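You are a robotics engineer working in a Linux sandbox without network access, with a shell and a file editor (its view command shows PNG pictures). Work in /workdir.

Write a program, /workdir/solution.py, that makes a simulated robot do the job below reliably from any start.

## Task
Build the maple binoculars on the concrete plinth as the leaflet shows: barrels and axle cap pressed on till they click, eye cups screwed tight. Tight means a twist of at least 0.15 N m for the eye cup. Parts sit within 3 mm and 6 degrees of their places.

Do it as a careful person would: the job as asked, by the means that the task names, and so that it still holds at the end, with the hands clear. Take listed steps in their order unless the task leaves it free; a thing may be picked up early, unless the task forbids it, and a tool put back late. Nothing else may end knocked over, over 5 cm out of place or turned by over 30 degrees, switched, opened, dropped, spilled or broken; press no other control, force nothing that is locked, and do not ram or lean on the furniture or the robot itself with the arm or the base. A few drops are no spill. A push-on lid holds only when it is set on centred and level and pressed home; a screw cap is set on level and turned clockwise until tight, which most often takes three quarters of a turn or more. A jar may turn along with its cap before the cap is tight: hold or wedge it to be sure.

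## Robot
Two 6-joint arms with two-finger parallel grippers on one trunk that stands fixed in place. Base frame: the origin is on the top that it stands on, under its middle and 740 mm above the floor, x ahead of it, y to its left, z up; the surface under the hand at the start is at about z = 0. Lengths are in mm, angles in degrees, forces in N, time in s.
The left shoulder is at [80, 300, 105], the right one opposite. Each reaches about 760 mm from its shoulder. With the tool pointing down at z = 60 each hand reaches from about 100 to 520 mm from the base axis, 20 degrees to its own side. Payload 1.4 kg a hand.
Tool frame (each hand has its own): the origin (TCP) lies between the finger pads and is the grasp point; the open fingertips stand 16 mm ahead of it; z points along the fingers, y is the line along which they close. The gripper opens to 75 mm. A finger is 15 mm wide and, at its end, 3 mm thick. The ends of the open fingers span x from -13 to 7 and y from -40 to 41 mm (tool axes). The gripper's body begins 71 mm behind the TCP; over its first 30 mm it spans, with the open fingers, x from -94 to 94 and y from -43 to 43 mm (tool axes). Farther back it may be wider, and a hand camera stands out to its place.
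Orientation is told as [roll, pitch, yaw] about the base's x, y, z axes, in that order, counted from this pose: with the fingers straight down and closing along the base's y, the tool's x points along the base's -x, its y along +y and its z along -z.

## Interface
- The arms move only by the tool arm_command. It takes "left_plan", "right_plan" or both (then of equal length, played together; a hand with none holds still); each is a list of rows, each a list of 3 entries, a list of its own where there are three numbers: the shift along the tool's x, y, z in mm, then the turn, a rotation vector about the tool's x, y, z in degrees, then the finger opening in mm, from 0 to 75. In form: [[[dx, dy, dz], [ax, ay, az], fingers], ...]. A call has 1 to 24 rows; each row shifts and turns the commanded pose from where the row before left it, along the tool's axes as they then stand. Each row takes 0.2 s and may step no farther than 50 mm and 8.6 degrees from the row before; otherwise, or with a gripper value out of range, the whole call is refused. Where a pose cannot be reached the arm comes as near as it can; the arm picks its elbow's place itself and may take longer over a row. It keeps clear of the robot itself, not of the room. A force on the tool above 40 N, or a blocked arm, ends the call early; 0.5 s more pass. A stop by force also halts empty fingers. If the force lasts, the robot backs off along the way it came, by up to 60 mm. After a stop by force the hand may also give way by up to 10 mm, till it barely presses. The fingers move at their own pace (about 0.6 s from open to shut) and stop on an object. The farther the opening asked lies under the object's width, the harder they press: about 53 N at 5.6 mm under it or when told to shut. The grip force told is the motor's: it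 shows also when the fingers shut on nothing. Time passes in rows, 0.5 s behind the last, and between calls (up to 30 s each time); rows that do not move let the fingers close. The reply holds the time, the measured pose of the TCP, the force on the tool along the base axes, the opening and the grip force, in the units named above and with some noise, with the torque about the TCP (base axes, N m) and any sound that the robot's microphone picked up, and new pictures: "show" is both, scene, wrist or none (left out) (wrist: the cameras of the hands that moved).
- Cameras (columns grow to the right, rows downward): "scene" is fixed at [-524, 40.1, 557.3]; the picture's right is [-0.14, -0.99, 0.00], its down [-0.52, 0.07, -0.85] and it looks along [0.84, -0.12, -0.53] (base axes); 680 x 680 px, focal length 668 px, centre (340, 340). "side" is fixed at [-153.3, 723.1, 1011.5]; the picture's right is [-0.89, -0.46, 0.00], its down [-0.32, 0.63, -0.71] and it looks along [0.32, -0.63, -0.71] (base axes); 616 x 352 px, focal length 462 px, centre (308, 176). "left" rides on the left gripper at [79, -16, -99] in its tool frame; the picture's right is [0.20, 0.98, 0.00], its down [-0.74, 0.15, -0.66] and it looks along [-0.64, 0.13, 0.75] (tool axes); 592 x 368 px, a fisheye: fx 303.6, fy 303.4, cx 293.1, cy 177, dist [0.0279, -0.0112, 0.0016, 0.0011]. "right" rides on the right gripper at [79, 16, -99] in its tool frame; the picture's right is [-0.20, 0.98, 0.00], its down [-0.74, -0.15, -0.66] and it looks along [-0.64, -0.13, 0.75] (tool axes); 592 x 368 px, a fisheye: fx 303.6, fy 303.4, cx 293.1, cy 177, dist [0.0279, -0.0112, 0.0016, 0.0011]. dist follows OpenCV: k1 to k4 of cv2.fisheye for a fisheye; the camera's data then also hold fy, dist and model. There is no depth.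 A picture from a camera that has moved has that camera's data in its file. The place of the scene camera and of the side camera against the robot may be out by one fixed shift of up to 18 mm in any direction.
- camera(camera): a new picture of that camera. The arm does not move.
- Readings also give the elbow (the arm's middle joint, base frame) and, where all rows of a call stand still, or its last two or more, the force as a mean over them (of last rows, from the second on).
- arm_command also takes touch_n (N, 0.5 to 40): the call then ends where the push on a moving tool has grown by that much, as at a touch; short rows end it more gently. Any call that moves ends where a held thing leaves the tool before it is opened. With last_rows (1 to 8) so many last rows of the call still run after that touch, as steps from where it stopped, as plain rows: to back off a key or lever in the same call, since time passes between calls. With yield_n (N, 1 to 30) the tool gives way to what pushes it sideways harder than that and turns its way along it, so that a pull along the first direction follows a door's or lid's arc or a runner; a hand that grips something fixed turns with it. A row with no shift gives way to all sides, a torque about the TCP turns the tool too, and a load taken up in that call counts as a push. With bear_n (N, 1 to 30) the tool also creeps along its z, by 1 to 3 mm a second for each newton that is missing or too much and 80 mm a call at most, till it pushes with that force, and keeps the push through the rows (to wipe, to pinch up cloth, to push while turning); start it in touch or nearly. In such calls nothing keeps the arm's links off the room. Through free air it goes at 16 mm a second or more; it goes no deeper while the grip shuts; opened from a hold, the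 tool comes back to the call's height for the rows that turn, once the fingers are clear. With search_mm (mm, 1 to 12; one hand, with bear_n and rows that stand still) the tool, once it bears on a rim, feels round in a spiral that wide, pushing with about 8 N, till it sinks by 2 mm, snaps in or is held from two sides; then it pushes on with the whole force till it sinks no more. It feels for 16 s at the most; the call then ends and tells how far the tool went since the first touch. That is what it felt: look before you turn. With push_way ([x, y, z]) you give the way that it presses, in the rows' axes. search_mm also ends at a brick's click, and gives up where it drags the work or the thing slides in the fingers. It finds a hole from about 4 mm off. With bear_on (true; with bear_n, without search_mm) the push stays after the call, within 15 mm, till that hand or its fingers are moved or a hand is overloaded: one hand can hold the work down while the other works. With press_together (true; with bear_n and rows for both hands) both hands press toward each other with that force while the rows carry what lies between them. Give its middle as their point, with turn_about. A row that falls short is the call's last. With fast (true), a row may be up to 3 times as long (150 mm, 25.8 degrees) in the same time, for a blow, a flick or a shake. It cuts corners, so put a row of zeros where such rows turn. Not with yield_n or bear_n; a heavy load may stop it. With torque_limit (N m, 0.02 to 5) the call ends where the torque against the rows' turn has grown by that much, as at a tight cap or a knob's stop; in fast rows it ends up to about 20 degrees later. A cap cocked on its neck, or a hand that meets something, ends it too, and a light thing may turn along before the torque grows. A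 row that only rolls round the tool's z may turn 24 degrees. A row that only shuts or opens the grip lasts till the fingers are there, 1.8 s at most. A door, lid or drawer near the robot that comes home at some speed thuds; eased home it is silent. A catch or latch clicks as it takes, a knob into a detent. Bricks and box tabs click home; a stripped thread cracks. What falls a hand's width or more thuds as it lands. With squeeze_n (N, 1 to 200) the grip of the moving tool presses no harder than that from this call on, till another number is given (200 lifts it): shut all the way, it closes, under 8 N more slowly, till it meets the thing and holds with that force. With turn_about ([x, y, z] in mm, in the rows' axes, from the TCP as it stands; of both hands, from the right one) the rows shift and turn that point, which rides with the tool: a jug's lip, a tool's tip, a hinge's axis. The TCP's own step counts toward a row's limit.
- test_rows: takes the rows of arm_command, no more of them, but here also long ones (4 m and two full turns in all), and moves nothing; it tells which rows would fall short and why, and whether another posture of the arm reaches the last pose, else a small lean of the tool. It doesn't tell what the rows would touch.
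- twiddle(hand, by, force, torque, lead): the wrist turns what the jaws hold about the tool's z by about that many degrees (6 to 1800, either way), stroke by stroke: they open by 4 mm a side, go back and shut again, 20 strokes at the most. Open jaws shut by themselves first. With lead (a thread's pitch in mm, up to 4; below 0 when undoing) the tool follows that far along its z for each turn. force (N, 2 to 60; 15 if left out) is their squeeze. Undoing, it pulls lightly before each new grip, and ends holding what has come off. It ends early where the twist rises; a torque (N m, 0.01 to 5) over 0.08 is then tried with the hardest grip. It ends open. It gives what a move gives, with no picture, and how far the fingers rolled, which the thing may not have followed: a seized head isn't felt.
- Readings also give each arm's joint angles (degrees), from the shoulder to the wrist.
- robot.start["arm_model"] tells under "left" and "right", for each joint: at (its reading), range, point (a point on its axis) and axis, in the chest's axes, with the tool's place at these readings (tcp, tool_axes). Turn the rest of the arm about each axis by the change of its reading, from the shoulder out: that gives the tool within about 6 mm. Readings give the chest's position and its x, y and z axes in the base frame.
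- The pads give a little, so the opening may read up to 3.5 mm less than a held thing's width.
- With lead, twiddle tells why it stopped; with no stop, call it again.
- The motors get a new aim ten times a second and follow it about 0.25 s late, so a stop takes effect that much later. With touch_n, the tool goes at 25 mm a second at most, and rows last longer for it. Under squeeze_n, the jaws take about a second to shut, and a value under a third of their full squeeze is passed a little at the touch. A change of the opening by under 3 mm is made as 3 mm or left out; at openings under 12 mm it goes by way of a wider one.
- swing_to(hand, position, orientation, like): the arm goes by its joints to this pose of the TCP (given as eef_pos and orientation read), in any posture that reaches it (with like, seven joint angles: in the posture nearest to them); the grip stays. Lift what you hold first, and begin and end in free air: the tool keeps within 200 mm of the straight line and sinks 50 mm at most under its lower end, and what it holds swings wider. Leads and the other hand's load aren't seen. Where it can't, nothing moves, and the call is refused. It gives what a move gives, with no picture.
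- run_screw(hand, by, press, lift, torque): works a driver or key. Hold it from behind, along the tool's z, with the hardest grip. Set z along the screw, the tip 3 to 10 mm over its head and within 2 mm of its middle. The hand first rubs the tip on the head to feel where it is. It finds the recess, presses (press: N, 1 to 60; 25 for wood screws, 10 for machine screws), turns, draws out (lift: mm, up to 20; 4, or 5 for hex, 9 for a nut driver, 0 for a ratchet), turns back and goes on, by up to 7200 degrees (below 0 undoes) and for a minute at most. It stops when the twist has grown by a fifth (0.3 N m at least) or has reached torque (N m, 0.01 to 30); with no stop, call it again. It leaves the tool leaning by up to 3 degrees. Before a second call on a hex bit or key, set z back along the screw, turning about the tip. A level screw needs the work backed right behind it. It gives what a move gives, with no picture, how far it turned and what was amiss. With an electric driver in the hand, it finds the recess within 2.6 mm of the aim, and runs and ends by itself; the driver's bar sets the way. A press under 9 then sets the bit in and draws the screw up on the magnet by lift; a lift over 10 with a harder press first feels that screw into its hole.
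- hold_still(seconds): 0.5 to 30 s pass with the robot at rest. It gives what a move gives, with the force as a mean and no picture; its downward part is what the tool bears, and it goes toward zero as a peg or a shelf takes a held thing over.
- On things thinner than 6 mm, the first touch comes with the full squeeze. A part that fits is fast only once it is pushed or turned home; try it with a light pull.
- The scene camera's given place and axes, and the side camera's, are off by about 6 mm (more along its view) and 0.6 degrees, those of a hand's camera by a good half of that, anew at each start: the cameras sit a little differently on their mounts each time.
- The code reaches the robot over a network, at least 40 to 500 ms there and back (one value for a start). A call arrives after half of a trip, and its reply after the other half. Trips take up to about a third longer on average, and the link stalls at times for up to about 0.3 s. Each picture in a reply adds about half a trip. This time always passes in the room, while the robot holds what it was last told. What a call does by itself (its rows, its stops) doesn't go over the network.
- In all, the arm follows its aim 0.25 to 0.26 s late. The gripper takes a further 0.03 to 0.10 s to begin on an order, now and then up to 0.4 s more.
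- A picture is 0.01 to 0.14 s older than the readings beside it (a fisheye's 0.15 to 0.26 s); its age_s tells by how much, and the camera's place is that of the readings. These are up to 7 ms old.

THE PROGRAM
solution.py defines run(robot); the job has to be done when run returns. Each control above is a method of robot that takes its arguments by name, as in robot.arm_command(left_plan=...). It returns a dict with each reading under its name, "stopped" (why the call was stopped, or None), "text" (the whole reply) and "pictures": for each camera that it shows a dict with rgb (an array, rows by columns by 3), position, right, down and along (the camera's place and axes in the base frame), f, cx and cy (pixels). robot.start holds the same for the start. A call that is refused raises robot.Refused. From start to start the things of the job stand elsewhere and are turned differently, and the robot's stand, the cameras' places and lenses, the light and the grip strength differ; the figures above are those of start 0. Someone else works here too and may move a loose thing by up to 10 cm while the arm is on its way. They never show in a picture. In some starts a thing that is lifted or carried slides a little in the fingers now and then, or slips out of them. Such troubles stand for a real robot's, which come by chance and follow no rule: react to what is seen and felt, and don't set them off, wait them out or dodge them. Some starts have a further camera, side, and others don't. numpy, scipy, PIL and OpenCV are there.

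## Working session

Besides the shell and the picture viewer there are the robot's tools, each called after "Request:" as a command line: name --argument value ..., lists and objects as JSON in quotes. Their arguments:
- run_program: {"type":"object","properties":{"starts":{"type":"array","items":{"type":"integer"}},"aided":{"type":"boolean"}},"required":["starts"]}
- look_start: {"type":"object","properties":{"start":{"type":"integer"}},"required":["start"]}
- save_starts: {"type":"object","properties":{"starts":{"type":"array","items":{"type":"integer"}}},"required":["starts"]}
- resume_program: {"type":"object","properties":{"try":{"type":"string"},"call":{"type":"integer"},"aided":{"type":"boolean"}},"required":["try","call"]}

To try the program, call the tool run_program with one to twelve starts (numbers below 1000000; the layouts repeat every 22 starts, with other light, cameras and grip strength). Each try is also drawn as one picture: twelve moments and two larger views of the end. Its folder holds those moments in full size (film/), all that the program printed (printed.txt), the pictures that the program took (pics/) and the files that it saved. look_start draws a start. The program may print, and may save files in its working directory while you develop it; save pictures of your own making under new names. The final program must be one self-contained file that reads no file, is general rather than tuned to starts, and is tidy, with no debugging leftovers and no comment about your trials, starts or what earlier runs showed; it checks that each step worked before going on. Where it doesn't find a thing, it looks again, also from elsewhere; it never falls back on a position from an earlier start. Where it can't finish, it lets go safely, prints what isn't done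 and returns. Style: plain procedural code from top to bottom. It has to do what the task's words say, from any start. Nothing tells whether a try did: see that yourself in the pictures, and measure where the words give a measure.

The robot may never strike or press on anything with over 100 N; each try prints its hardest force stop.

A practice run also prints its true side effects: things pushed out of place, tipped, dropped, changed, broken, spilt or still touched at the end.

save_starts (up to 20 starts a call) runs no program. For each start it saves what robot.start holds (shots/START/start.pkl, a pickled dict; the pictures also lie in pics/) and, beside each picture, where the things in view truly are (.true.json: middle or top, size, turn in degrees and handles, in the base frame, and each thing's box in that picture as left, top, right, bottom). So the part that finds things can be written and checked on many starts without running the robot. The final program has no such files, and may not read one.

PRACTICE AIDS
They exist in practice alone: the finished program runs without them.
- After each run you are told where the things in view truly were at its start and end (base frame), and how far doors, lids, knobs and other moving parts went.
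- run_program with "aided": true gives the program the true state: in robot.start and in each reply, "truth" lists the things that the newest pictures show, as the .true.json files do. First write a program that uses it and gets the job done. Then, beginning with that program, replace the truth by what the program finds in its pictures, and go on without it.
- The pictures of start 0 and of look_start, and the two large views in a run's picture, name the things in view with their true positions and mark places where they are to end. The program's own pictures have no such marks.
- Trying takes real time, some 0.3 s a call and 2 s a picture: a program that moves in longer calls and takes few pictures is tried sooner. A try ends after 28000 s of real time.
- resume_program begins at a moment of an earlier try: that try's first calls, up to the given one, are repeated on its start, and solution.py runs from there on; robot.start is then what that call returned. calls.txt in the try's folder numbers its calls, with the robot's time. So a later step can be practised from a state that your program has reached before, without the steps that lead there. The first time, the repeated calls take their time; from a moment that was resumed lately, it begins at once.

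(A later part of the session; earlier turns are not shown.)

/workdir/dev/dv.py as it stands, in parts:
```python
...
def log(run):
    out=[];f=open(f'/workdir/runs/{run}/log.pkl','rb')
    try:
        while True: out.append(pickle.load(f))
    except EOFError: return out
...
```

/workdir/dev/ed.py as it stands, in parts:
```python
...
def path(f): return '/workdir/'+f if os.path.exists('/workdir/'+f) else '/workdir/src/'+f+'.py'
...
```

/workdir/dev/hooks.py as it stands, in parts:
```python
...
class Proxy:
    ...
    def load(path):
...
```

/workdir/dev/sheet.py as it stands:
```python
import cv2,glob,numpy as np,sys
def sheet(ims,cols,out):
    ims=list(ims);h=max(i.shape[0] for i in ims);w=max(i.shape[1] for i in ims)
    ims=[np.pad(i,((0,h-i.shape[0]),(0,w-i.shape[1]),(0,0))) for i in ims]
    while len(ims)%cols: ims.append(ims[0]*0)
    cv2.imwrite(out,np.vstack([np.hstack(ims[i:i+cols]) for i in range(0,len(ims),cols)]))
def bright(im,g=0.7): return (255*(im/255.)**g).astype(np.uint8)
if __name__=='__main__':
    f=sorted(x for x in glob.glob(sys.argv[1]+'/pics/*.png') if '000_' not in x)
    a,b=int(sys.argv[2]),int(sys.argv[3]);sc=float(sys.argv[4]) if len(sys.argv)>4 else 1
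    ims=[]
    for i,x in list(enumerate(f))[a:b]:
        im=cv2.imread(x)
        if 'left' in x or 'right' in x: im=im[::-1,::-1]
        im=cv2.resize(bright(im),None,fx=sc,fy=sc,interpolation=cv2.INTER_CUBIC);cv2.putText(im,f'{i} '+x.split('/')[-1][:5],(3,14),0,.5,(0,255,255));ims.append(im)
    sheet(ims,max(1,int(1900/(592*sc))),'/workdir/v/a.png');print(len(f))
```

Request:
run_program --starts '[51,52,54,55,60,62,46,58]' --aided true

```text
start 51: the program ran to its end; ended at 840 s after 382 calls; force stops 0; side effects: bn cup0 on the floor; picture: runs/042_start51/film.png
truly, at the start (base frame, mm): concrete plinth middle [386.0, 168.0, 16.0], turned -8.0 degrees; axle bridge middle [456.0, 317.0, 37.0], turned -75.0 degrees; eyepiece yoke middle [344.0, -215.0, 6.0], turned -41.0 degrees; lens hood middle [295.0, 302.0, 17.0], turned -5.0 degrees; objective lens middle [190.0, 169.0, 8.0], turned 170.0 degrees; prism housing middle [298.0, 396.0, 39.0], turned -138.0 degrees; lens hood middle [114.0, -23.0, 17.0], turned -105.0 degrees; objective lens middle [119.0, 88.0, 8.0], turned -139.0 degrees; prism housing middle [442.0, -42.0, 39.0], turned 51.0 degrees; long eyepiece middle [602.0, 504.0, 13.0], turned -57.0 degrees; short eyepiece middle [438.0, -258.0, 7.0], turned 5.0 degrees; dioptre ring middle [455.0, 73.0, 6.0], turned 4.0 degrees; focus ring middle [491.0, 492.0, 7.0], turned 109.0 degrees; maple barrel middle [386.0, 557.0, 24.0], turned -131.0 degrees; eye cup middle [408.0, 449.0, 9.0], turned 151.0 degrees; maple barrel middle [306.0, -79.0, 24.0], turned -162.0 degrees
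truly, at the end (base frame, mm): concrete plinth middle [386.0, 168.0, 16.0], turned -9.0 degrees; axle bridge middle [456.0, 317.0, 37.0], turned -75.0 degrees; eyepiece yoke middle [344.0, -215.0, 6.0], turned -41.0 degrees; lens hood middle [295.0, 302.0, 17.0], turned -5.0 degrees; objective lens middle [190.0, 169.0, 8.0], turned 170.0 degrees; prism housing middle [298.0, 396.0, 39.0], turned -138.0 degrees; lens hood middle [114.0, -23.0, 17.0], turned -105.0 degrees; objective lens middle [119.0, 88.0, 8.0], turned -139.0 degrees; prism housing middle [436.0, -120.0, 39.0], turned 45.0 degrees; long eyepiece middle [602.0, 504.0, 13.0], turned -57.0 degrees; short eyepiece middle [438.0, -258.0, 7.0], turned 5.0 degrees; dioptre ring middle [455.0, 73.0, 6.0], turned 4.0 degrees; focus ring middle [491.0, 492.0, 7.0], turned 109.0 degrees; maple barrel middle [386.0, 557.0, 24.0], turned -131.0 degrees; eye cup middle [605.0, 374.0, -726.0], turned 159.0 degrees; maple barrel middle [306.0, -79.0, 24.0], turned -162.0 degrees
62 DROPPED eye cup z101 s18 -> [(13, 84)] mine ['0', '84']
79 Trying again: the hand does not get round the eye cup.
114   UP [(9, 0)]
131 DROPPED eye cup z98 s32 -> [(13, 84)] mine ['0', '83']
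156   UP [(9, 0)]
178 DROPPED eye cup z99 s24 -> [(13, 84)] mine ['0', '83']
201   UP [(9, 0)]
287 DROPPED eye cup z101 s33 -> [(9, 0), (-726, 84)] mine ['0']
364 LOST eye cup
382 dev calls
calls 382 looks 110 real 626 cpu 48 []

start 52: the program ran to its end; ended at 440 s after 153 calls; force stops 0; side effects: none; picture: runs/042_start52/film.png
truly, at the start (base frame, mm): concrete plinth middle [338.0, -200.0, 16.0], turned -107.0 degrees; axle bridge middle [478.0, -258.0, 37.0], turned -89.0 degrees; eyepiece yoke middle [508.0, -525.0, 6.0], turned 140.0 degrees; lens hood middle [453.0, 84.0, 17.0], turned -95.0 degrees; objective lens middle [264.0, -18.0, 8.0], turned 65.0 degrees; prism housing middle [579.0, 75.0, 39.0], turned 61.0 degrees; lens hood middle [320.0, -406.0, 17.0], turned 44.0 degrees; objective lens middle [113.0, -579.0, 8.0], turned 149.0 degrees; prism housing middle [408.0, -555.0, 39.0], turned 154.0 degrees; long eyepiece middle [379.0, 198.0, 13.0], turned 105.0 degrees; short eyepiece middle [314.0, -497.0, 7.0], turned -103.0 degrees; dioptre ring middle [201.0, -264.0, 6.0], turned 131.0 degrees; focus ring middle [456.0, 243.0, 7.0], turned -129.0 degrees; maple barrel middle [416.0, -36.0, 24.0], turned -88.0 degrees; eye cup middle [220.0, -125.0, 9.0], turned 61.0 degrees; maple barrel middle [193.0, -453.0, 24.0], turned 145.0 degrees
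truly, at the end (base frame, mm): concrete plinth middle [338.0, -200.0, 16.0], turned -107.0 degrees; axle bridge middle [478.0, -258.0, 37.0], turned -89.0 degrees; eyepiece yoke middle [508.0, -525.0, 6.0], turned 140.0 degrees; lens hood middle [453.0, 84.0, 17.0], turned -95.0 degrees; objective lens middle [264.0, -18.0, 8.0], turned 65.0 degrees; prism housing middle [579.0, 75.0, 39.0], turned 61.0 degrees; lens hood middle [320.0, -406.0, 17.0], turned 44.0 degrees; objective lens middle [113.0, -579.0, 8.0], turned 149.0 degrees; prism housing middle [408.0, -555.0, 39.0], turned 154.0 degrees; long eyepiece middle [379.0, 198.0, 13.0], turned 105.0 degrees; short eyepiece middle [314.0, -497.0, 7.0], turned -103.0 degrees; dioptre ring middle [201.0, -264.0, 6.0], turned 131.0 degrees; focus ring middle [452.0, 244.0, 7.0], turned -129.0 degrees; maple barrel middle [416.0, -36.0, 24.0], turned -88.0 degrees; eye cup middle [46.0, -95.0, 13.0], turned 78.0 degrees; maple barrel middle [193.0, -453.0, 24.0], turned 145.0 degrees
62 DROPPED eye cup z98 s33 -> [(9, 180), (9, 0)] mine ['0', '180']
62 Trying again: no way.
64 Trying again: no way.
65 Trying again: no way.
66 Trying again: no way.
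67 Trying again: no way.
68 Trying again: no way.
69 Trying again: no way.
70 Trying again: no way.
71 Trying again: no way.
73 Trying again: no way.
74 Trying again: no way.
75 Trying again: no way.
75 trouble too many tries have failed
100 DROPPED eye cup z102 s31 -> [(9, 180), (13, 84)] mine ['180', '83']
100 Trying again: no way.
102 Trying again: no way.
103 Trying again: no way.
104 Trying again: no way.
105 Trying again: no way.
106 Trying again: no way.
107 Trying again: no way.
108 Trying again: no way.
109 Trying again: no way.
111 Trying again: no way.
112 Trying again: no way.
113 Trying again: no way.
113 trouble too many tries have failed
131 DROPPED axle cap z94 s8 -> [] mine ['0']
153 DROPPED focus ring z107 s17 -> [(7, 0)] mine ['0']
calls 153 looks 31 real 467 cpu 124 []

start 54: the program ran to its end; ended at 528 s after 219 calls; force stops 0; side effects: none; picture: runs/042_start54/film.png
truly, at the start (base frame, mm): concrete plinth middle [317.0, -218.0, 16.0], turned -94.0 degrees; axle bridge middle [412.0, -80.0, 37.0], turned -90.0 degrees; eyepiece yoke middle [470.0, -4.0, 6.0], turned -97.0 degrees; lens hood middle [231.0, -50.0, 17.0], turned 51.0 degrees; objective lens middle [319.0, 267.0, 8.0], turned 32.0 degrees; prism housing middle [100.0, -48.0, 39.0], turned -85.0 degrees; lens hood middle [342.0, -586.0, 17.0], turned -65.0 degrees; objective lens middle [223.0, -397.0, 8.0], turned -90.0 degrees; prism housing middle [407.0, -371.0, 39.0], turned -65.0 degrees; long eyepiece middle [164.0, -134.0, 13.0], turned 57.0 degrees; short eyepiece middle [481.0, -297.0, 7.0], turned -162.0 degrees; dioptre ring middle [271.0, -460.0, 6.0], turned -38.0 degrees; focus ring middle [494.0, 94.0, 7.0], turned -106.0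 degrees; maple barrel middle [455.0, -225.0, 24.0], turned -99.0 degrees; eye cup middle [260.0, 63.0, 9.0], turned -176.0 degrees; maple barrel middle [170.0, -256.0, 24.0], turned 54.0 degrees
truly, at the end (base frame, mm): concrete plinth middle [317.0, -218.0, 16.0], turned -94.0 degrees; axle bridge middle [412.0, -80.0, 37.0], turned -90.0 degrees; eyepiece yoke middle [470.0, -4.0, 6.0], turned -97.0 degrees; lens hood middle [231.0, -50.0, 17.0], turned 51.0 degrees; objective lens middle [319.0, 267.0, 8.0], turned 32.0 degrees; prism housing middle [100.0, -48.0, 39.0], turned -85.0 degrees; lens hood middle [342.0, -586.0, 17.0], turned -65.0 degrees; objective lens middle [223.0, -397.0, 8.0], turned -90.0 degrees; prism housing middle [407.0, -371.0, 39.0], turned -65.0 degrees; long eyepiece middle [164.0, -134.0, 13.0], turned 57.0 degrees; short eyepiece middle [481.0, -297.0, 7.0], turned -162.0 degrees; dioptre ring middle [271.0, -460.0, 6.0], turned -38.0 degrees; focus ring middle [494.0, 94.0, 7.0], turned -106.0 degrees; maple barrel middle [455.0, -225.0, 24.0], turned -99.0 degrees; eye cup middle [218.0, 176.0, 9.0], turned -157.0 degrees; maple barrel middle [170.0, -256.0, 24.0], turned 54.0 degrees
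65 DROPPED eye cup z100 s24 -> [(9, 0)] mine ['0', '0']
86 DROPPED eye cup z103 s30 -> [(9, 0)] mine ['0', '84']
112 Trying again: the eye cup is not where it was.
140   UP [(9, 0)]
159 DROPPED eye cup z100 s15 -> [(9, 0)] mine ['0', '180']
173 Trying again: no way.
174 Trying again: no way.
176 Trying again: no way.
177 Trying again: no way.
178 Trying again: no way.
179 Trying again: no way.
180 Trying again: no way.
181 Trying again: no way.
182 Trying again: no way.
183 Trying again: no way.
185 Trying again: no way.
186 Trying again: no way.
186 trouble too many tries have failed
207 DROPPED eye cup z59 s32 -> [(9, 0)] mine ['180', '0']
207 Trying again: no way.
208 Trying again: no way.
209 Trying again: no way.
210 Trying again: no way.
211 Trying again: no way.
212 Trying again: no way.
214 Trying again: no way.
215 Trying again: no way.
216 Trying again: no way.
217 Trying again: no way.
218 Trying again: no way.
219 Trying again: no way.
219 dev budget
calls 219 looks 48 real 556 cpu 136 []

start 55: the program ran to its end; ended at 831 s after 381 calls; force stops 0; side effects: bn cup1 on the floor; picture: runs/042_start55/film.png
truly, at the start (base frame, mm): concrete plinth middle [363.0, -217.0, 16.0], turned -43.0 degrees; axle bridge middle [360.0, -16.0, 37.0], turned -63.0 degrees; eyepiece yoke middle [447.0, -142.0, 6.0], turned 104.0 degrees; lens hood middle [282.0, -407.0, 17.0], turned -143.0 degrees; objective lens middle [269.0, -76.0, 8.0], turned -94.0 degrees; prism housing middle [300.0, 262.0, 39.0], turned -99.0 degrees; lens hood middle [501.0, -314.0, 17.0], turned -54.0 degrees; objective lens middle [385.0, -395.0, 8.0], turned 39.0 degrees; prism housing middle [574.0, -200.0, 39.0], turned -80.0 degrees; long eyepiece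 middle [256.0, -330.0, 13.0], turned 41.0 degrees; short eyepiece middle [626.0, -313.0, 7.0], turned -152.0 degrees; dioptre ring middle [496.0, -439.0, 6.0], turned -112.0 degrees; focus ring middle [106.0, -20.0, 7.0], turned 106.0 degrees; maple barrel middle [86.0, 111.0, 24.0], turned 80.0 degrees; eye cup middle [144.0, -88.0, 9.0], turned -77.0 degrees; maple barrel middle [602.0, -413.0, 24.0], turned -43.0 degrees
truly, at the end (base frame, mm): concrete plinth middle [337.0, -188.0, 16.0], turned -43.0 degrees; axle bridge middle [360.0, -16.0, 37.0], turned -63.0 degrees; eyepiece yoke middle [447.0, -142.0, 6.0], turned 104.0 degrees; lens hood middle [282.0, -407.0, 17.0], turned -143.0 degrees; objective lens middle [269.0, -76.0, 8.0], turned -94.0 degrees; prism housing middle [300.0, 262.0, 39.0], turned -99.0 degrees; lens hood middle [501.0, -314.0, 17.0], turned -54.0 degrees; objective lens middle [385.0, -395.0, 8.0], turned 39.0 degrees; prism housing middle [574.0, -200.0, 39.0], turned -80.0 degrees; long eyepiece middle [256.0, -330.0, 13.0], turned 41.0 degrees; short eyepiece middle [626.0, -313.0, 7.0], turned -152.0 degrees; dioptre ring middle [496.0, -439.0, 6.0], turned -112.0 degrees; focus ring middle [106.0, -20.0, 7.0], turned 106.0 degrees; maple barrel middle [86.0, 111.0, 24.0], turned 80.0 degrees; eye cup middle [311.0, -27.0, 13.0], turned -60.0 degrees; maple barrel middle [602.0, -413.0, 24.0], turned -43.0 degrees
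60 DROPPED eye cup z98 s26 -> [(9, 0)] mine ['0', '83']
63 Trying again: the eye cup is not where it was.
83 Trying again: the hand does not get round the eye cup.
103 Trying again: the hand does not get round the eye cup.
122 Trying again: the hand does not get round the eye cup.
160   UP [(9, 0)]
178 DROPPED eye cup z100 s7 -> [(9, 0)] mine ['0', '0']
278 DROPPED eye cup z100 s10 -> [(9, 0)] mine ['0']
361 LOST eye cup
381 dev calls
calls 381 looks 97 real 630 cpu 61 []

start 60: the program ran to its end; ended at 380 s after 130 calls; force stops 0; side effects: none; picture: runs/042_start60/film.png
truly, at the start (base frame, mm): concrete plinth middle [218.0, -153.0, 16.0], turned -23.0 degrees; axle bridge middle [436.0, -30.0, 37.0], turned 73.0 degrees; eyepiece yoke middle [401.0, -355.0, 6.0], turned -173.0 degrees; lens hood middle [261.0, -286.0, 17.0], turned 151.0 degrees; objective lens middle [316.0, -26.0, 8.0], turned -34.0 degrees; prism housing middle [381.0, 248.0, 39.0], turned -178.0 degrees; lens hood middle [418.0, -452.0, 17.0], turned -123.0 degrees; objective lens middle [218.0, -373.0, 8.0], turned 121.0 degrees; prism housing middle [97.0, -520.0, 39.0], turned -82.0 degrees; long eyepiece middle [383.0, 178.0, 13.0], turned 77.0 degrees; short eyepiece middle [226.0, -458.0, 7.0], turned -47.0 degrees; dioptre ring middle [424.0, -549.0, 6.0], turned 153.0 degrees; focus ring middle [185.0, 173.0, 7.0], turned 69.0 degrees; maple barrel middle [135.0, -12.0, 24.0], turned -57.0 degrees; eye cup middle [481.0, 148.0, 9.0], turned -178.0 degrees; maple barrel middle [395.0, -192.0, 24.0], turned 64.0 degrees
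truly, at the end (base frame, mm): concrete plinth middle [218.0, -153.0, 16.0], turned -23.0 degrees; axle bridge middle [436.0, -30.0, 37.0], turned 74.0 degrees; eyepiece yoke middle [401.0, -355.0, 6.0], turned -173.0 degrees; lens hood middle [261.0, -286.0, 17.0], turned 151.0 degrees; objective lens middle [316.0, -26.0, 8.0], turned -34.0 degrees; prism housing middle [459.0, 240.0, 39.0], turned -179.0 degrees; lens hood middle [418.0, -452.0, 17.0], turned -123.0 degrees; objective lens middle [218.0, -373.0, 8.0], turned 121.0 degrees; prism housing middle [97.0, -520.0, 39.0], turned -82.0 degrees; long eyepiece middle [383.0, 178.0, 13.0], turned 77.0 degrees; short eyepiece middle [226.0, -458.0, 7.0], turned -47.0 degrees; dioptre ring middle [424.0, -549.0, 6.0], turned 153.0 degrees; focus ring middle [185.0, 173.0, 7.0], turned 69.0 degrees; maple barrel middle [135.0, -12.0, 24.0], turned -57.0 degrees; eye cup middle [446.0, 70.0, 9.0], turned -83.0 degrees; maple barrel middle [395.0, -192.0, 24.0], turned 64.0 degrees
62 DROPPED eye cup z102 s1 -> [(9, 0)] mine ['0', '180']
62 Trying again: no way.
63 Trying again: no way.
64 Trying again: no way.
65 Trying again: no way.
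67 Trying again: no way.
68 Trying again: no way.
69 Trying again: no way.
70 Trying again: no way.
71 Trying again: no way.
72 Trying again: no way.
73 Trying again: no way.
74 Trying again: no way.
74 trouble too many tries have failed
98 DROPPED eye cup z101 s18 -> [(9, 0)] mine ['180', '0']
98 Trying again: no way.
99 Trying again: no way.
100 Trying again: no way.
101 Trying again: no way.
102 Trying again: no way.
104 Trying again: no way.
105 Trying again: no way.
106 Trying again: no way.
107 Trying again: no way.
108 Trying again: no way.
109 Trying again: no way.
110 Trying again: no way.
110 trouble too many tries have failed
130 DROPPED eye cup z101 s26 -> [(9, 0)] mine ['180', '0']
130 Trying again: no way.
130 dev budget
calls 130 looks 26 real 492 cpu 163 []

start 62: the program ran to its end; ended at 749 s after 338 calls; force stops 0; side effects: none; picture: runs/042_start62/film.png
truly, at the start (base frame, mm): concrete plinth middle [257.0, -93.0, 16.0], turned 28.0 degrees; axle bridge middle [448.0, 15.0, 37.0], turned -113.0 degrees; eyepiece yoke middle [443.0, -143.0, 6.0], turned 166.0 degrees; lens hood middle [413.0, 169.0, 17.0], turned -62.0 degrees; objective lens middle [262.0, 66.0, 8.0], turned -82.0 degrees; prism housing middle [156.0, 130.0, 39.0], turned 60.0 degrees; lens hood middle [399.0, -453.0, 17.0], turned 12.0 degrees; objective lens middle [595.0, -391.0, 8.0], turned 138.0 degrees; prism housing middle [295.0, -433.0, 39.0], turned 147.0 degrees; long eyepiece middle [326.0, 215.0, 13.0], turned -134.0 degrees; short eyepiece middle [374.0, -384.0, 7.0], turned -148.0 degrees; dioptre ring middle [440.0, -382.0, 6.0], turned -70.0 degrees; focus ring middle [485.0, 207.0, 7.0], turned 150.0 degrees; maple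 barrel middle [318.0, -290.0, 24.0], turned 60.0 degrees; eye cup middle [387.0, 269.0, 9.0], turned 171.0 degrees; maple barrel middle [178.0, -258.0, 24.0], turned 116.0 degrees
truly, at the end (base frame, mm): concrete plinth middle [257.0, -93.0, 16.0], turned 28.0 degrees; axle bridge middle [448.0, 15.0, 37.0], turned -113.0 degrees; eyepiece yoke middle [443.0, -143.0, 6.0], turned 166.0 degrees; lens hood middle [413.0, 169.0, 17.0], turned -62.0 degrees; objective lens middle [262.0, 66.0, 8.0], turned -82.0 degrees; prism housing middle [156.0, 130.0, 39.0], turned 60.0 degrees; lens hood middle [399.0, -453.0, 17.0], turned 12.0 degrees; objective lens middle [595.0, -391.0, 8.0], turned 138.0 degrees; prism housing middle [295.0, -433.0, 39.0], turned 147.0 degrees; long eyepiece middle [326.0, 215.0, 13.0], turned -134.0 degrees; short eyepiece middle [374.0, -384.0, 7.0], turned -148.0 degrees; dioptre ring middle [440.0, -382.0, 6.0], turned -70.0 degrees; focus ring middle [485.0, 207.0, 7.0], turned 150.0 degrees; maple barrel middle [318.0, -290.0, 24.0], turned 60.0 degrees; eye cup middle [204.0, 159.0, 13.0], turned 12.0 degrees; maple barrel middle [178.0, -258.0, 24.0], turned 116.0 degrees
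55 DROPPED eye cup z101 s22 -> [(9, 0)] mine ['0', '0']
158 DROPPED eye cup z101 s19 -> [(9, 0)] mine ['0']
245 LOST eye cup
273 DROPPED eye cup z99 s27 -> [(9, 0)] mine ['0', '179']
273 Trying again: no way.
275 Trying again: no way.
276 Trying again: no way.
277 Trying again: no way.
278 Trying again: no way.
279 Trying again: no way.
280 Trying again: no way.
281 Trying again: no way.
282 Trying again: no way.
284 Trying again: no way.
285 Trying again: no way.
286 Trying again: no way.
286 trouble too many tries have failed
306 DROPPED eye cup z99 s8 -> [(9, 0)] mine ['179', '0']
306 Trying again: no way.
307 Trying again: no way.
308 Trying again: no way.
309 Trying again: no way.
310 Trying again: no way.
311 Trying again: no way.
313 Trying again: no way.
314 Trying again: no way.
315 Trying again: no way.
316 Trying again: no way.
317 Trying again: no way.
318 Trying again: no way.
318 trouble too many tries have failed
338 DROPPED eye cup z100 s22 -> [(13, 84)] mine ['179', '82']
338 Trying again: no way.
338 dev budget
calls 338 looks 84 real 627 cpu 87 []

start 46: the program ran to its end; ended at 577 s after 238 calls; force stops 0; side effects: none; picture: runs/042_start46/film.png
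truly, at the start (base frame, mm): concrete plinth middle [259.0, -258.0, 16.0], turned 140.0 degrees; axle bridge middle [440.0, -168.0, 37.0], turned 137.0 degrees; eyepiece yoke middle [413.0, -326.0, 6.0], turned -99.0 degrees; lens hood middle [123.0, -128.0, 17.0], turned -124.0 degrees; objective lens middle [163.0, -11.0, 8.0], turned 131.0 degrees; prism housing middle [314.0, 43.0, 39.0], turned 45.0 degrees; lens hood middle [605.0, -496.0, 17.0], turned 62.0 degrees; objective lens middle [699.0, -513.0, 8.0], turned -18.0 degrees; prism housing middle [611.0, -335.0, 39.0], turned 131.0 degrees; long eyepiece middle [347.0, -13.0, 13.0], turned 164.0 degrees; short eyepiece middle [757.0, -323.0, 7.0], turned 80.0 degrees; dioptre ring middle [546.0, -307.0, 6.0], turned -1.0 degrees; focus ring middle [205.0, 78.0, 7.0], turned 15.0 degrees; maple barrel middle [295.0, -123.0, 24.0], turned 132.0 degrees; eye cup middle [279.0, 200.0, 9.0], turned -178.0 degrees; maple barrel middle [232.0, -409.0, 24.0], turned -20.0 degrees
truly, at the end (base frame, mm): concrete plinth middle [259.0, -258.0, 16.0], turned 140.0 degrees; axle bridge middle [440.0, -168.0, 37.0], turned 137.0 degrees; eyepiece yoke middle [413.0, -326.0, 6.0], turned -99.0 degrees; lens hood middle [123.0, -128.0, 17.0], turned -124.0 degrees; objective lens middle [163.0, -11.0, 8.0], turned 131.0 degrees; prism housing middle [314.0, 43.0, 39.0], turned 45.0 degrees; lens hood middle [605.0, -496.0, 17.0], turned 62.0 degrees; objective lens middle [699.0, -513.0, 8.0], turned -18.0 degrees; prism housing middle [611.0, -335.0, 39.0], turned 131.0 degrees; long eyepiece middle [347.0, -13.0, 13.0], turned 164.0 degrees; short eyepiece middle [757.0, -323.0, 7.0], turned 80.0 degrees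; dioptre ring middle [546.0, -307.0, 6.0], turned -1.0 degrees; focus ring middle [205.0, 78.0, 7.0], turned 15.0 degrees; maple barrel middle [295.0, -123.0, 24.0], turned 132.0 degrees; eye cup middle [258.0, 235.0, 13.0], turned -122.0 degrees; maple barrel middle [232.0, -406.0, 24.0], turned 9.0 degrees
59 DROPPED eye cup z108 s3 -> [(9, 0)] mine ['0', '82']
61 Trying again: the eye cup is not where it was.
87   UP [(9, 0)]
105 DROPPED eye cup z101 s14 -> [(9, 0)] mine ['0', '83']
130   UP [(9, 0)]
150 DROPPED eye cup z100 s25 -> [(9, 0)] mine ['0', '0']
173 DROPPED eye cup z98 s2 -> [(9, 0)] mine ['0', '180']
186 Trying again: no way.
188 Trying again: no way.
189 Trying again: no way.
190 Trying again: no way.
191 Trying again: no way.
192 Trying again: no way.
193 Trying again: no way.
194 Trying again: no way.
195 Trying again: no way.
197 Trying again: no way.
198 Trying again: no way.
199 Trying again: no way.
199 trouble too many tries have failed
226 DROPPED eye cup z71 s15 -> [(13, 84)] mine ['180', '83']
226 Trying again: no way.
227 Trying again: no way.
228 Trying again: no way.
229 Trying again: no way.
230 Trying again: no way.
231 Trying again: no way.
233 Trying again: no way.
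234 Trying again: no way.
235 Trying again: no way.
236 Trying again: no way.
237 Trying again: no way.
238 Trying again: no way.
238 dev budget
calls 238 looks 56 real 599 cpu 166 []

start 58: the program ran to its end; ended at 506 s after 187 calls; force stops 0; side effects: none; picture: runs/042_start58/film.png
truly, at the start (base frame, mm): concrete plinth middle [375.0, -205.0, 16.0], turned -40.0 degrees; axle bridge middle [286.0, -43.0, 37.0], turned 34.0 degrees; eyepiece yoke middle [479.0, -287.0, 6.0], turned 43.0 degrees; lens hood middle [195.0, -345.0, 17.0], turned -146.0 degrees; objective lens middle [395.0, 177.0, 8.0], turned 159.0 degrees; prism housing middle [483.0, -118.0, 39.0], turned -22.0 degrees; lens hood middle [361.0, -388.0, 17.0], turned -141.0 degrees; objective lens middle [219.0, -247.0, 8.0], turned 78.0 degrees; prism housing middle [605.0, -565.0, 39.0], turned 60.0 degrees; long eyepiece middle [182.0, -5.0, 13.0], turned -6.0 degrees; short eyepiece middle [672.0, -374.0, 7.0], turned -108.0 degrees; dioptre ring middle [473.0, -444.0, 6.0], turned -81.0 degrees; focus ring middle [120.0, 96.0, 7.0], turned -12.0 degrees; maple barrel middle [125.0, -61.0, 24.0], turned 107.0 degrees; eye cup middle [228.0, 98.0, 9.0], turned -178.0 degrees; maple barrel middle [559.0, -323.0, 38.0], turned -21.0 degrees
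truly, at the end (base frame, mm): concrete plinth middle [375.0, -205.0, 16.0], turned -40.0 degrees; axle bridge middle [286.0, -43.0, 37.0], turned 34.0 degrees; eyepiece yoke middle [479.0, -287.0, 6.0], turned 43.0 degrees; lens hood middle [195.0, -345.0, 17.0], turned -146.0 degrees; objective lens middle [395.0, 177.0, 8.0], turned 159.0 degrees; prism housing middle [483.0, -118.0, 39.0], turned -22.0 degrees; lens hood middle [361.0, -388.0, 17.0], turned -141.0 degrees; objective lens middle [219.0, -247.0, 8.0], turned 78.0 degrees; prism housing middle [605.0, -565.0, 39.0], turned 60.0 degrees; long eyepiece middle [182.0, -5.0, 13.0], turned -6.0 degrees; short eyepiece middle [672.0, -374.0, 7.0], turned -108.0 degrees; dioptre ring middle [473.0, -444.0, 6.0], turned -81.0 degrees; focus ring middle [290.0, -543.0, 7.0], turned -39.0 degrees; maple barrel middle [125.0, -61.0, 24.0], turned 107.0 degrees; eye cup middle [314.0, 184.0, 9.0], turned 125.0 degrees; maple barrel middle [559.0, -323.0, 38.0], turned -21.0 degrees
58 DROPPED eye cup z98 s15 -> [(9, 180)] mine ['0', '180']
74 Trying again: no way.
75 Trying again: no way.
76 Trying again: no way.
77 Trying again: no way.
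78 Trying again: no way.
79 Trying again: no way.
81 Trying again: no way.
82 Trying again: no way.
83 Trying again: no way.
84 Trying again: no way.
85 Trying again: no way.
86 Trying again: no way.
86 trouble too many tries have failed
106 DROPPED eye cup z101 s3 -> [(9, 180)] mine ['180', '83']
106 Trying again: no way.
107 Trying again: no way.
108 Trying again: no way.
109 Trying again: no way.
110 Trying again: no way.
111 Trying again: no way.
112 Trying again: no way.
114 Trying again: no way.
115 Trying again: no way.
116 Trying again: no way.
117 Trying again: no way.
118 Trying again: no way.
118 trouble too many tries have failed
142 DROPPED axle cap z104 s10 -> [] mine ['0']
163 DROPPED focus ring z97 s27 -> [(13, 90)] mine ['90']
187   UP [(7, 180)]
calls 187 looks 40 real 536 cpu 127 []
```

```bash
cd /workdir; cat > /tmp/m1.py <<'E'
import sys,glob,pickle
for run,name in zip(sys.argv[1::2],sys.argv[2::2]):
    last=None;pn=0
    for f in sorted(glob.glob(f'/workdir/runs/{run}/ov/*.pkl')):
        d=pickle.load(open(f,'rb'));t=sorted((t['centre'],t.get('turn',t.get('yaw')),t.get('tilt',0)) for t in d['truth'] or [] if t['name']==name)
        if t:
            if t!=last: print(run,pn,'->',f[-8:-4],t)
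            last=t;pn=f[-8:-4]
E
python3 /tmp/m1.py 042_start55 "concrete plinth" 042_start46 "maple barrel" 042_start60 "prism housing" | head -40; cat > /tmp/f.sh <<'E'
grep -v "stops so far" /workdir/runs/$1/log.txt | awk -F'[][]' -v a=$2 -v b=$3 '/^\[/{n=$2} n>=a && n<=b' | cut -c1-${4:-200}
E
chmod +x /tmp/f.sh; /tmp/f.sh 042_start55 38 125
```

```text
042_start55 0 -> 0006 [([363.0, -217.0, 16.0], -43.0, 0)]
042_start55 0088 -> 0091 [([337.0, -188.0, 16.0], -43.0, 0)]
042_start46 0 -> 0007 [([232.0, -409.0, 24.0], -20.0, 101), ([295.0, -123.0, 24.0], 132.0, 101)]
042_start46 0097 -> 0105 [([232.0, -406.0, 24.0], 9.0, 101), ([295.0, -123.0, 24.0], 132.0, 101)]
042_start60 0 -> 0006 [([97.0, -520.0, 39.0], -82.0, 0), ([381.0, 248.0, 39.0], -178.0, 0)]
042_start60 0062 -> 0081 [([97.0, -520.0, 39.0], -82.0, 0), ([459.0, 240.0, 39.0], -179.0, 0)]
[39]   look r 17  
[41]   look r 18  bar3:92
[41]  label_sign -> -5.1
[41]  label_sign -> -5.1
[41]  label_sign -> -5.1
    17 axle cap [ 610.11 -509.66   -0.01] slant 0.0 yaw 0 
    3 barrel [ 555.43 -397.61   31.76] slant 101.0 yaw -43 
    8 barrel [66.27 74.43 31.37] slant 100.7 yaw 79 
    7 bridge [345.98 -21.19  -0.04] slant 0.1 yaw 116 
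    15 dioptre ring [ 475.46 -447.76   -0.01] slant 0.0 yaw -0 
    9 eye cup [128.92 -90.19  -0.13] slant 0.0 yaw -0 
    6 eye cup [ 325.1  -340.3    -0.11] slant 0.0 yaw 0 
    10 focus ring [ 91.27 -21.31   0.05] slant 0.0 yaw 0 
    1 lens [253.94 -79.24   0.07] slant 0.0 yaw -0 
    5 lens [ 366.19 -401.99    0.  ] slant 0.0 yaw -0 
    11 lens hood [ 262.41 -412.31   -0.06] slant 0.1 yaw 0 
    14 lens hood [ 483.21 -322.31   -0.05] slant 0.2 yaw 0 
    13 long eyepiece [ 237.5  -334.86    0.06] slant 0.0 yaw 0 
    0 plinth [ 346.37 -221.84    0.33] slant 0.3 yaw -44 
    4 prism housing [289.05 252.2   -0.01] slant 0.1 yaw 80 
    12 prism housing [ 559.02 -215.88    0.02] slant 0.1 yaw 99 
    16 short eyepiece [ 607.95 -323.67    0.01] slant 0.0 yaw 0 
    2 yoke [ 431.84 -149.02   -0.12] slant 0.1 yaw 104 
[41] survey -> 
[41] pick right eye cup6 at [ 325. -340.] slant 0 w 31 cost 4.7 tilt 25 q [-15.  -2. 132.  39. -21. -57.] -> [ 323. -200.  179.] slant 0 q [21. -9. 97. 68. -1. -0.]
[45]  look r 18  pli0:93
[48]  look r 18  pli0:86 len5:100 cup6:90 eye13:96 hoo11:86
[50]  settle 1 steps [ 0.7   0.52 -3.14  0.18  0.31  0.2 ] -> [-0.13  0.45 -1.61  0.09  0.26  0.08] 1.0
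[52]  look r 18  pli0:81 len5:100 cup6:88 eye13:93 hoo11:90
[53] pick -> width 27.3 in hand off plan [ 0.77  0.13  1.31 -0.11  0.14  0.03]
[57] DROP eye cup [ 322.92 -339.19   97.87] slant 26
[58] search ['eye cup']
[60]  look r 18  pli0:93
[60] PRINT DROPPED eye cup z98 s26 -> [(9, 0)] mine ['0', '83']
[60] move_nearer eye cup
[60]  best_move -> cost 16.7 onward 4.6
[60]  pick right eye cup6 at [ 328. -312.] slant 83 w 26 cost 16.7 tilt 26 q [  2. -27. 158.  12.  19.  71.] -> [ 276. -552.    3.] slant 14 q [-74.  25. 116.  45. -37.  71.]
[63]   look r 18  pli0:92
[63] PRINT Trying again: the eye cup is not where it was.
[65] move_nearer eye cup
[65]  best_move -> cost 20.9 onward 5.2
[65]  pick right eye cup6 at [ 322. -298.] slant 82 w 26 cost 20.9 tilt 6 q [  -5.  -22.  152.   27.  -19. -114.] -> [ 308. -568.   12.] slant 82 q [-33.  13. 121.  24.  21. -39.]
[68]   look r 18  pli0:90
[71]   look r 18  pli0:81 eye13:94 hoo11:96 cup6:72
[83]   settle 11 steps [ 2.85 -0.86 -6.17 -0.33  0.23  0.55] -> [ 2.89 -0.39 -5.83 -0.31  0.08  0.57] 4.8
[83] PRINT Trying again: the hand does not get round the eye cup.
[84] move_nearer eye cup
[84]  best_move -> cost 19.0 onward 5.3
[84]  pick right eye cup6 at [ 322. -298.] slant 84 w 26 cost 19.0 tilt -3 q [-22.  -8. 144.  25. -22.  49.] -> [ 308. -528.   12.] slant 84 q [-50.  -6. 143.  13.   2.  97.]
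[88]   look r 18  pli0:90
[91]   look r 18  eye13:93 cup6:90
[103]   settle 11 steps [ 3.07  0.77 -5.51  0.04 -0.25 -0.04] -> [ 2.63  1.75 -5.58 -1.01 -0.41  0.35] 4.6
[103] PRINT Trying again: the hand does not get round the eye cup.
[104] move_nearer eye cup
[104]  best_move -> cost 24.6 onward 5.6
[104]  pick right eye cup6 at [ 322. -299.] slant 84 w 26 cost 24.6 tilt 8 q [-16. -17. 150.  19. -10.  57.] -> [ 324. -496.   12.] slant 84 q [-46.  -4. 140.  14.  -1.  71.]
[107]   look r 18  
[109]   look r 18  eye13:92 cup6:92
[122]   settle 12 steps [ 4.53  1.   -5.6  -0.25 -0.41  0.04] -> [ 4.25  1.96 -5.65 -0.89 -0.74  0.03] 5.2
[122] PRINT Trying again: the hand does not get round the eye cup.
[123] move_nearer eye cup
[123]  best_move -> cost 29.3 onward 5.2
[123]  best_push -> right cost 28 tip [-4. 18. 10.] track [  9. -34.] q [  5.  -8. 133.  37.   1.   4.] tilt 20
[123]  best_move -> cost 29.2 onward 5.3
[123]  best_push -> right cost 28 tip [-4. 18. 10.] track [  9. -34.] q [  5.  -8. 133.  37.   1.   4.] tilt 20
[123]  best_move -> cost 28.2 onward 5.5
[123]  best_push -> right cost 25 tip [-12.  17.  10.] track [ 33. -56.] q [  3.  10. 115.  57.   0.   3.] tilt 0
[123]  push_along eye cup [ 321.51 -298.89]
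[125]   look r 18  pli0:93
```

```bash
cd /workdir; cat > /tmp/m2.py <<'E'
import sys,glob,pickle,numpy as np
# things that jumped between two looks although they were never held / targeted
for d0 in sorted(glob.glob('/workdir/runs/03[3-9]_*')+glob.glob('/workdir/runs/04*')):
    fs=sorted(glob.glob(d0+'/ov/*.pkl'));first=None;out=[]
    for f in fs[::3]:
        d=pickle.load(open(f,'rb'))
        t=[t for t in d.get('truth') or [] if t['name']=='concrete plinth']
        if t:
            c=np.r_[t[0]['centre'][:2],t[0].get('turn',t[0].get('yaw',0))]
            if first is None: first=c
            if np.abs(c-first).max()>2: out.append((f[-8:-4],(c-first).tolist()));first=c
    print(d0[-11:],len(fs),'aided' if first is not None else '',out)
E
python3 /tmp/m2.py | grep aided; cat runs/042_start55/calls.txt | sed -n 85,95p | cut -c1-200; python3 - <<'E'
import sys;sys.path.insert(0,'/workdir/dev')
from dv import *
for n,name,kw,r in log('042_start55'):
    if 84<=n<=94 and 'right_force' in r: print(n,name,r['clock'],r['right_eef_pos'],r['right_force'],r.get('heard'))
E
```

```text
033_start22 35 aided []
033_start25 242 aided []
033_start29 310 aided []
033_start30 184 aided []
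033_start31 460 aided [('1079', [3.0, 1.0, 0.0])]
033_start32 220 aided []
033_start33 340 aided []
033_start35 267 aided []
033_start36 35 aided []
033_start37 302 aided []
033_start38 35 aided []
033_start39 233 aided []
035_start15 36 aided []
035_start20 94 aided []
035_start22 44 aided []
035_start24 43 aided []
035_start26 90 aided []
035_start27 29 aided []
035_start28 24 aided []
035_start34 35 aided []
037_start20 26 aided []
037_start24 40 aided []
037_start26 42 aided []
037_start27 28 aided []
037_start34 36 aided []
038_start22 286 aided []
038_start24 289 aided []
038_start26 250 aided []
038_start28 238 aided []
038_start29 264 aided []
038_start30 248 aided []
038_start33 252 aided []
038_start34 266 aided []
038_start35 241 aided []
038_start36 241 aided []
038_start38 258 aided []
038_start41 251 aided []
039_start20 303 aided []
039_start21 555 aided []
039_start22 279 aided []
039_start23 383 aided []
039_start24 574 aided []
039_start25 354 aided []
039_start27 314 aided []
039_start31 534 aided []
039_start32 301 aided []
039_start37 339 aided []
039_start39 348 aided []
039_start40 313 aided []
040_start44 270 aided []
040_start46 384 aided []
040_start48 268 aided []
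040_start50 260 aided []
040_start51 301 aided []
040_start52 247 aided []
040_start53 290 aided []
040_start56 291 aided []
040_start57 223 aided []
040_start58 251 aided []
040_start63 474 aided []
040_start65 294 aided []
041_start44 176 aided []
041_start45 87 aided []
041_start46 145 aided []
041_start47 137 aided []
041_start48 99 aided []
041_start49 156 aided []
041_start50 151 aided []
041_start51 202 aided []
041_start52 138 aided []
041_start53 102 aided []
042_start46 56 aided []
042_start51 109 aided []
042_start52 31 aided []
042_start54 48 aided []
042_start55 96 aided [('0109', [-26.0, 29.0, 0.0])]
042_start58 40 aided []
042_start60 26 aided []
042_start62 84 aided []
85 193.1 s swing_to
86 198.7 s arm_command
87 203.2 s arm_command
88 203.4 s camera
89 204.6 s swing_to
90 208.1 s arm_command
91 208.3 s camera
92 210.6 s arm_command
93 212.1 s arm_command
94 213.6 s arm_command
95 215.1 s arm_command
84 arm_command 190.9 [311.1, -317.9, 134.1] [-1.1, 0.4, -1.3] None
85 swing_to 193.1 [311.0, -317.7, 134.6] [2.6, -2.0, 1.9] None
86 arm_command 198.7 [294.8, -337.9, 129.6] [-3.3, 2.9, -4.3] None
87 arm_command 203.2 [310.6, -319.4, 135.1] [0.6, 0.5, 0.2] None
89 swing_to 204.6 [310.6, -319.8, 134.9] [-0.2, 2.1, -2.1] None
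90 arm_command 208.1 [334.3, -308.0, 39.1] [0.3, -1.1, -0.2] None
92 arm_command 210.6 [335.3, -306.9, 35.1] [-2.8, 0.4, 5.6] None
93 arm_command 212.1 [335.2, -307.3, 35.0] [-6.0, -0.9, 5.2] None
94 arm_command 213.6 [335.3, -307.2, 34.9] [-6.9, -0.3, 4.8] None
```

```bash
cd /workdir; ls; wc -l src/*; cat build.py; cat dev/ed.py; cat /tmp/f.sh
```

```text
build.py
dev
kin0.py
mp.py
pics
runs
shots
solution.py
src
start0
t.py
tl.py
v
   253 src/1_base.py
   154 src/2_arm.py
   437 src/3_see.py
   167 src/4_find.py
   340 src/5_move.py
   259 src/6_survey.py
   287 src/7_hand.py
   542 src/8_build.py
   152 src/9_run.py
  2591 total
#!/usr/bin/env python3
# usage: build.py [devtail.py]  -> solution.py (and dev/sol.py without the tail)
import glob,sys
src=''.join(open(f).read() for f in sorted(glob.glob('/workdir/src/[0-9]*.py')))
open('/workdir/dev/sol.py','w').write(src)
if len(sys.argv)>1:
    if sys.argv[1]=='final': open('/workdir/solution.py','w').write(src)
    else: open('/workdir/solution.py','w').write(src+''.join('\n\n'+open(f).read() for f in sys.argv[1:]))
print(len(src.split('\n')),'lines')
import os
def path(f): return '/workdir/'+f if os.path.exists('/workdir/'+f) else '/workdir/src/'+f+'.py'
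def sub(f,a,b,n=1):
    f=path(f);s=open(f).read();assert a in s,(f,a);open(f,'w').write(s.replace(a,b) if n==0 else s.replace(a,b,n))
def cut(f,a,b,new):
    f=path(f);s=open(f).read();i=s.index(a);j=s.index(b,i+1) if b else len(s);open(f,'w').write(s[:i]+new+s[j:])
grep -v "stops so far" /workdir/runs/$1/log.txt | awk -F'[][]' -v a=$2 -v b=$3 '/^\[/{n=$2} n>=a && n<=b' | cut -c1-${4:-200}
```

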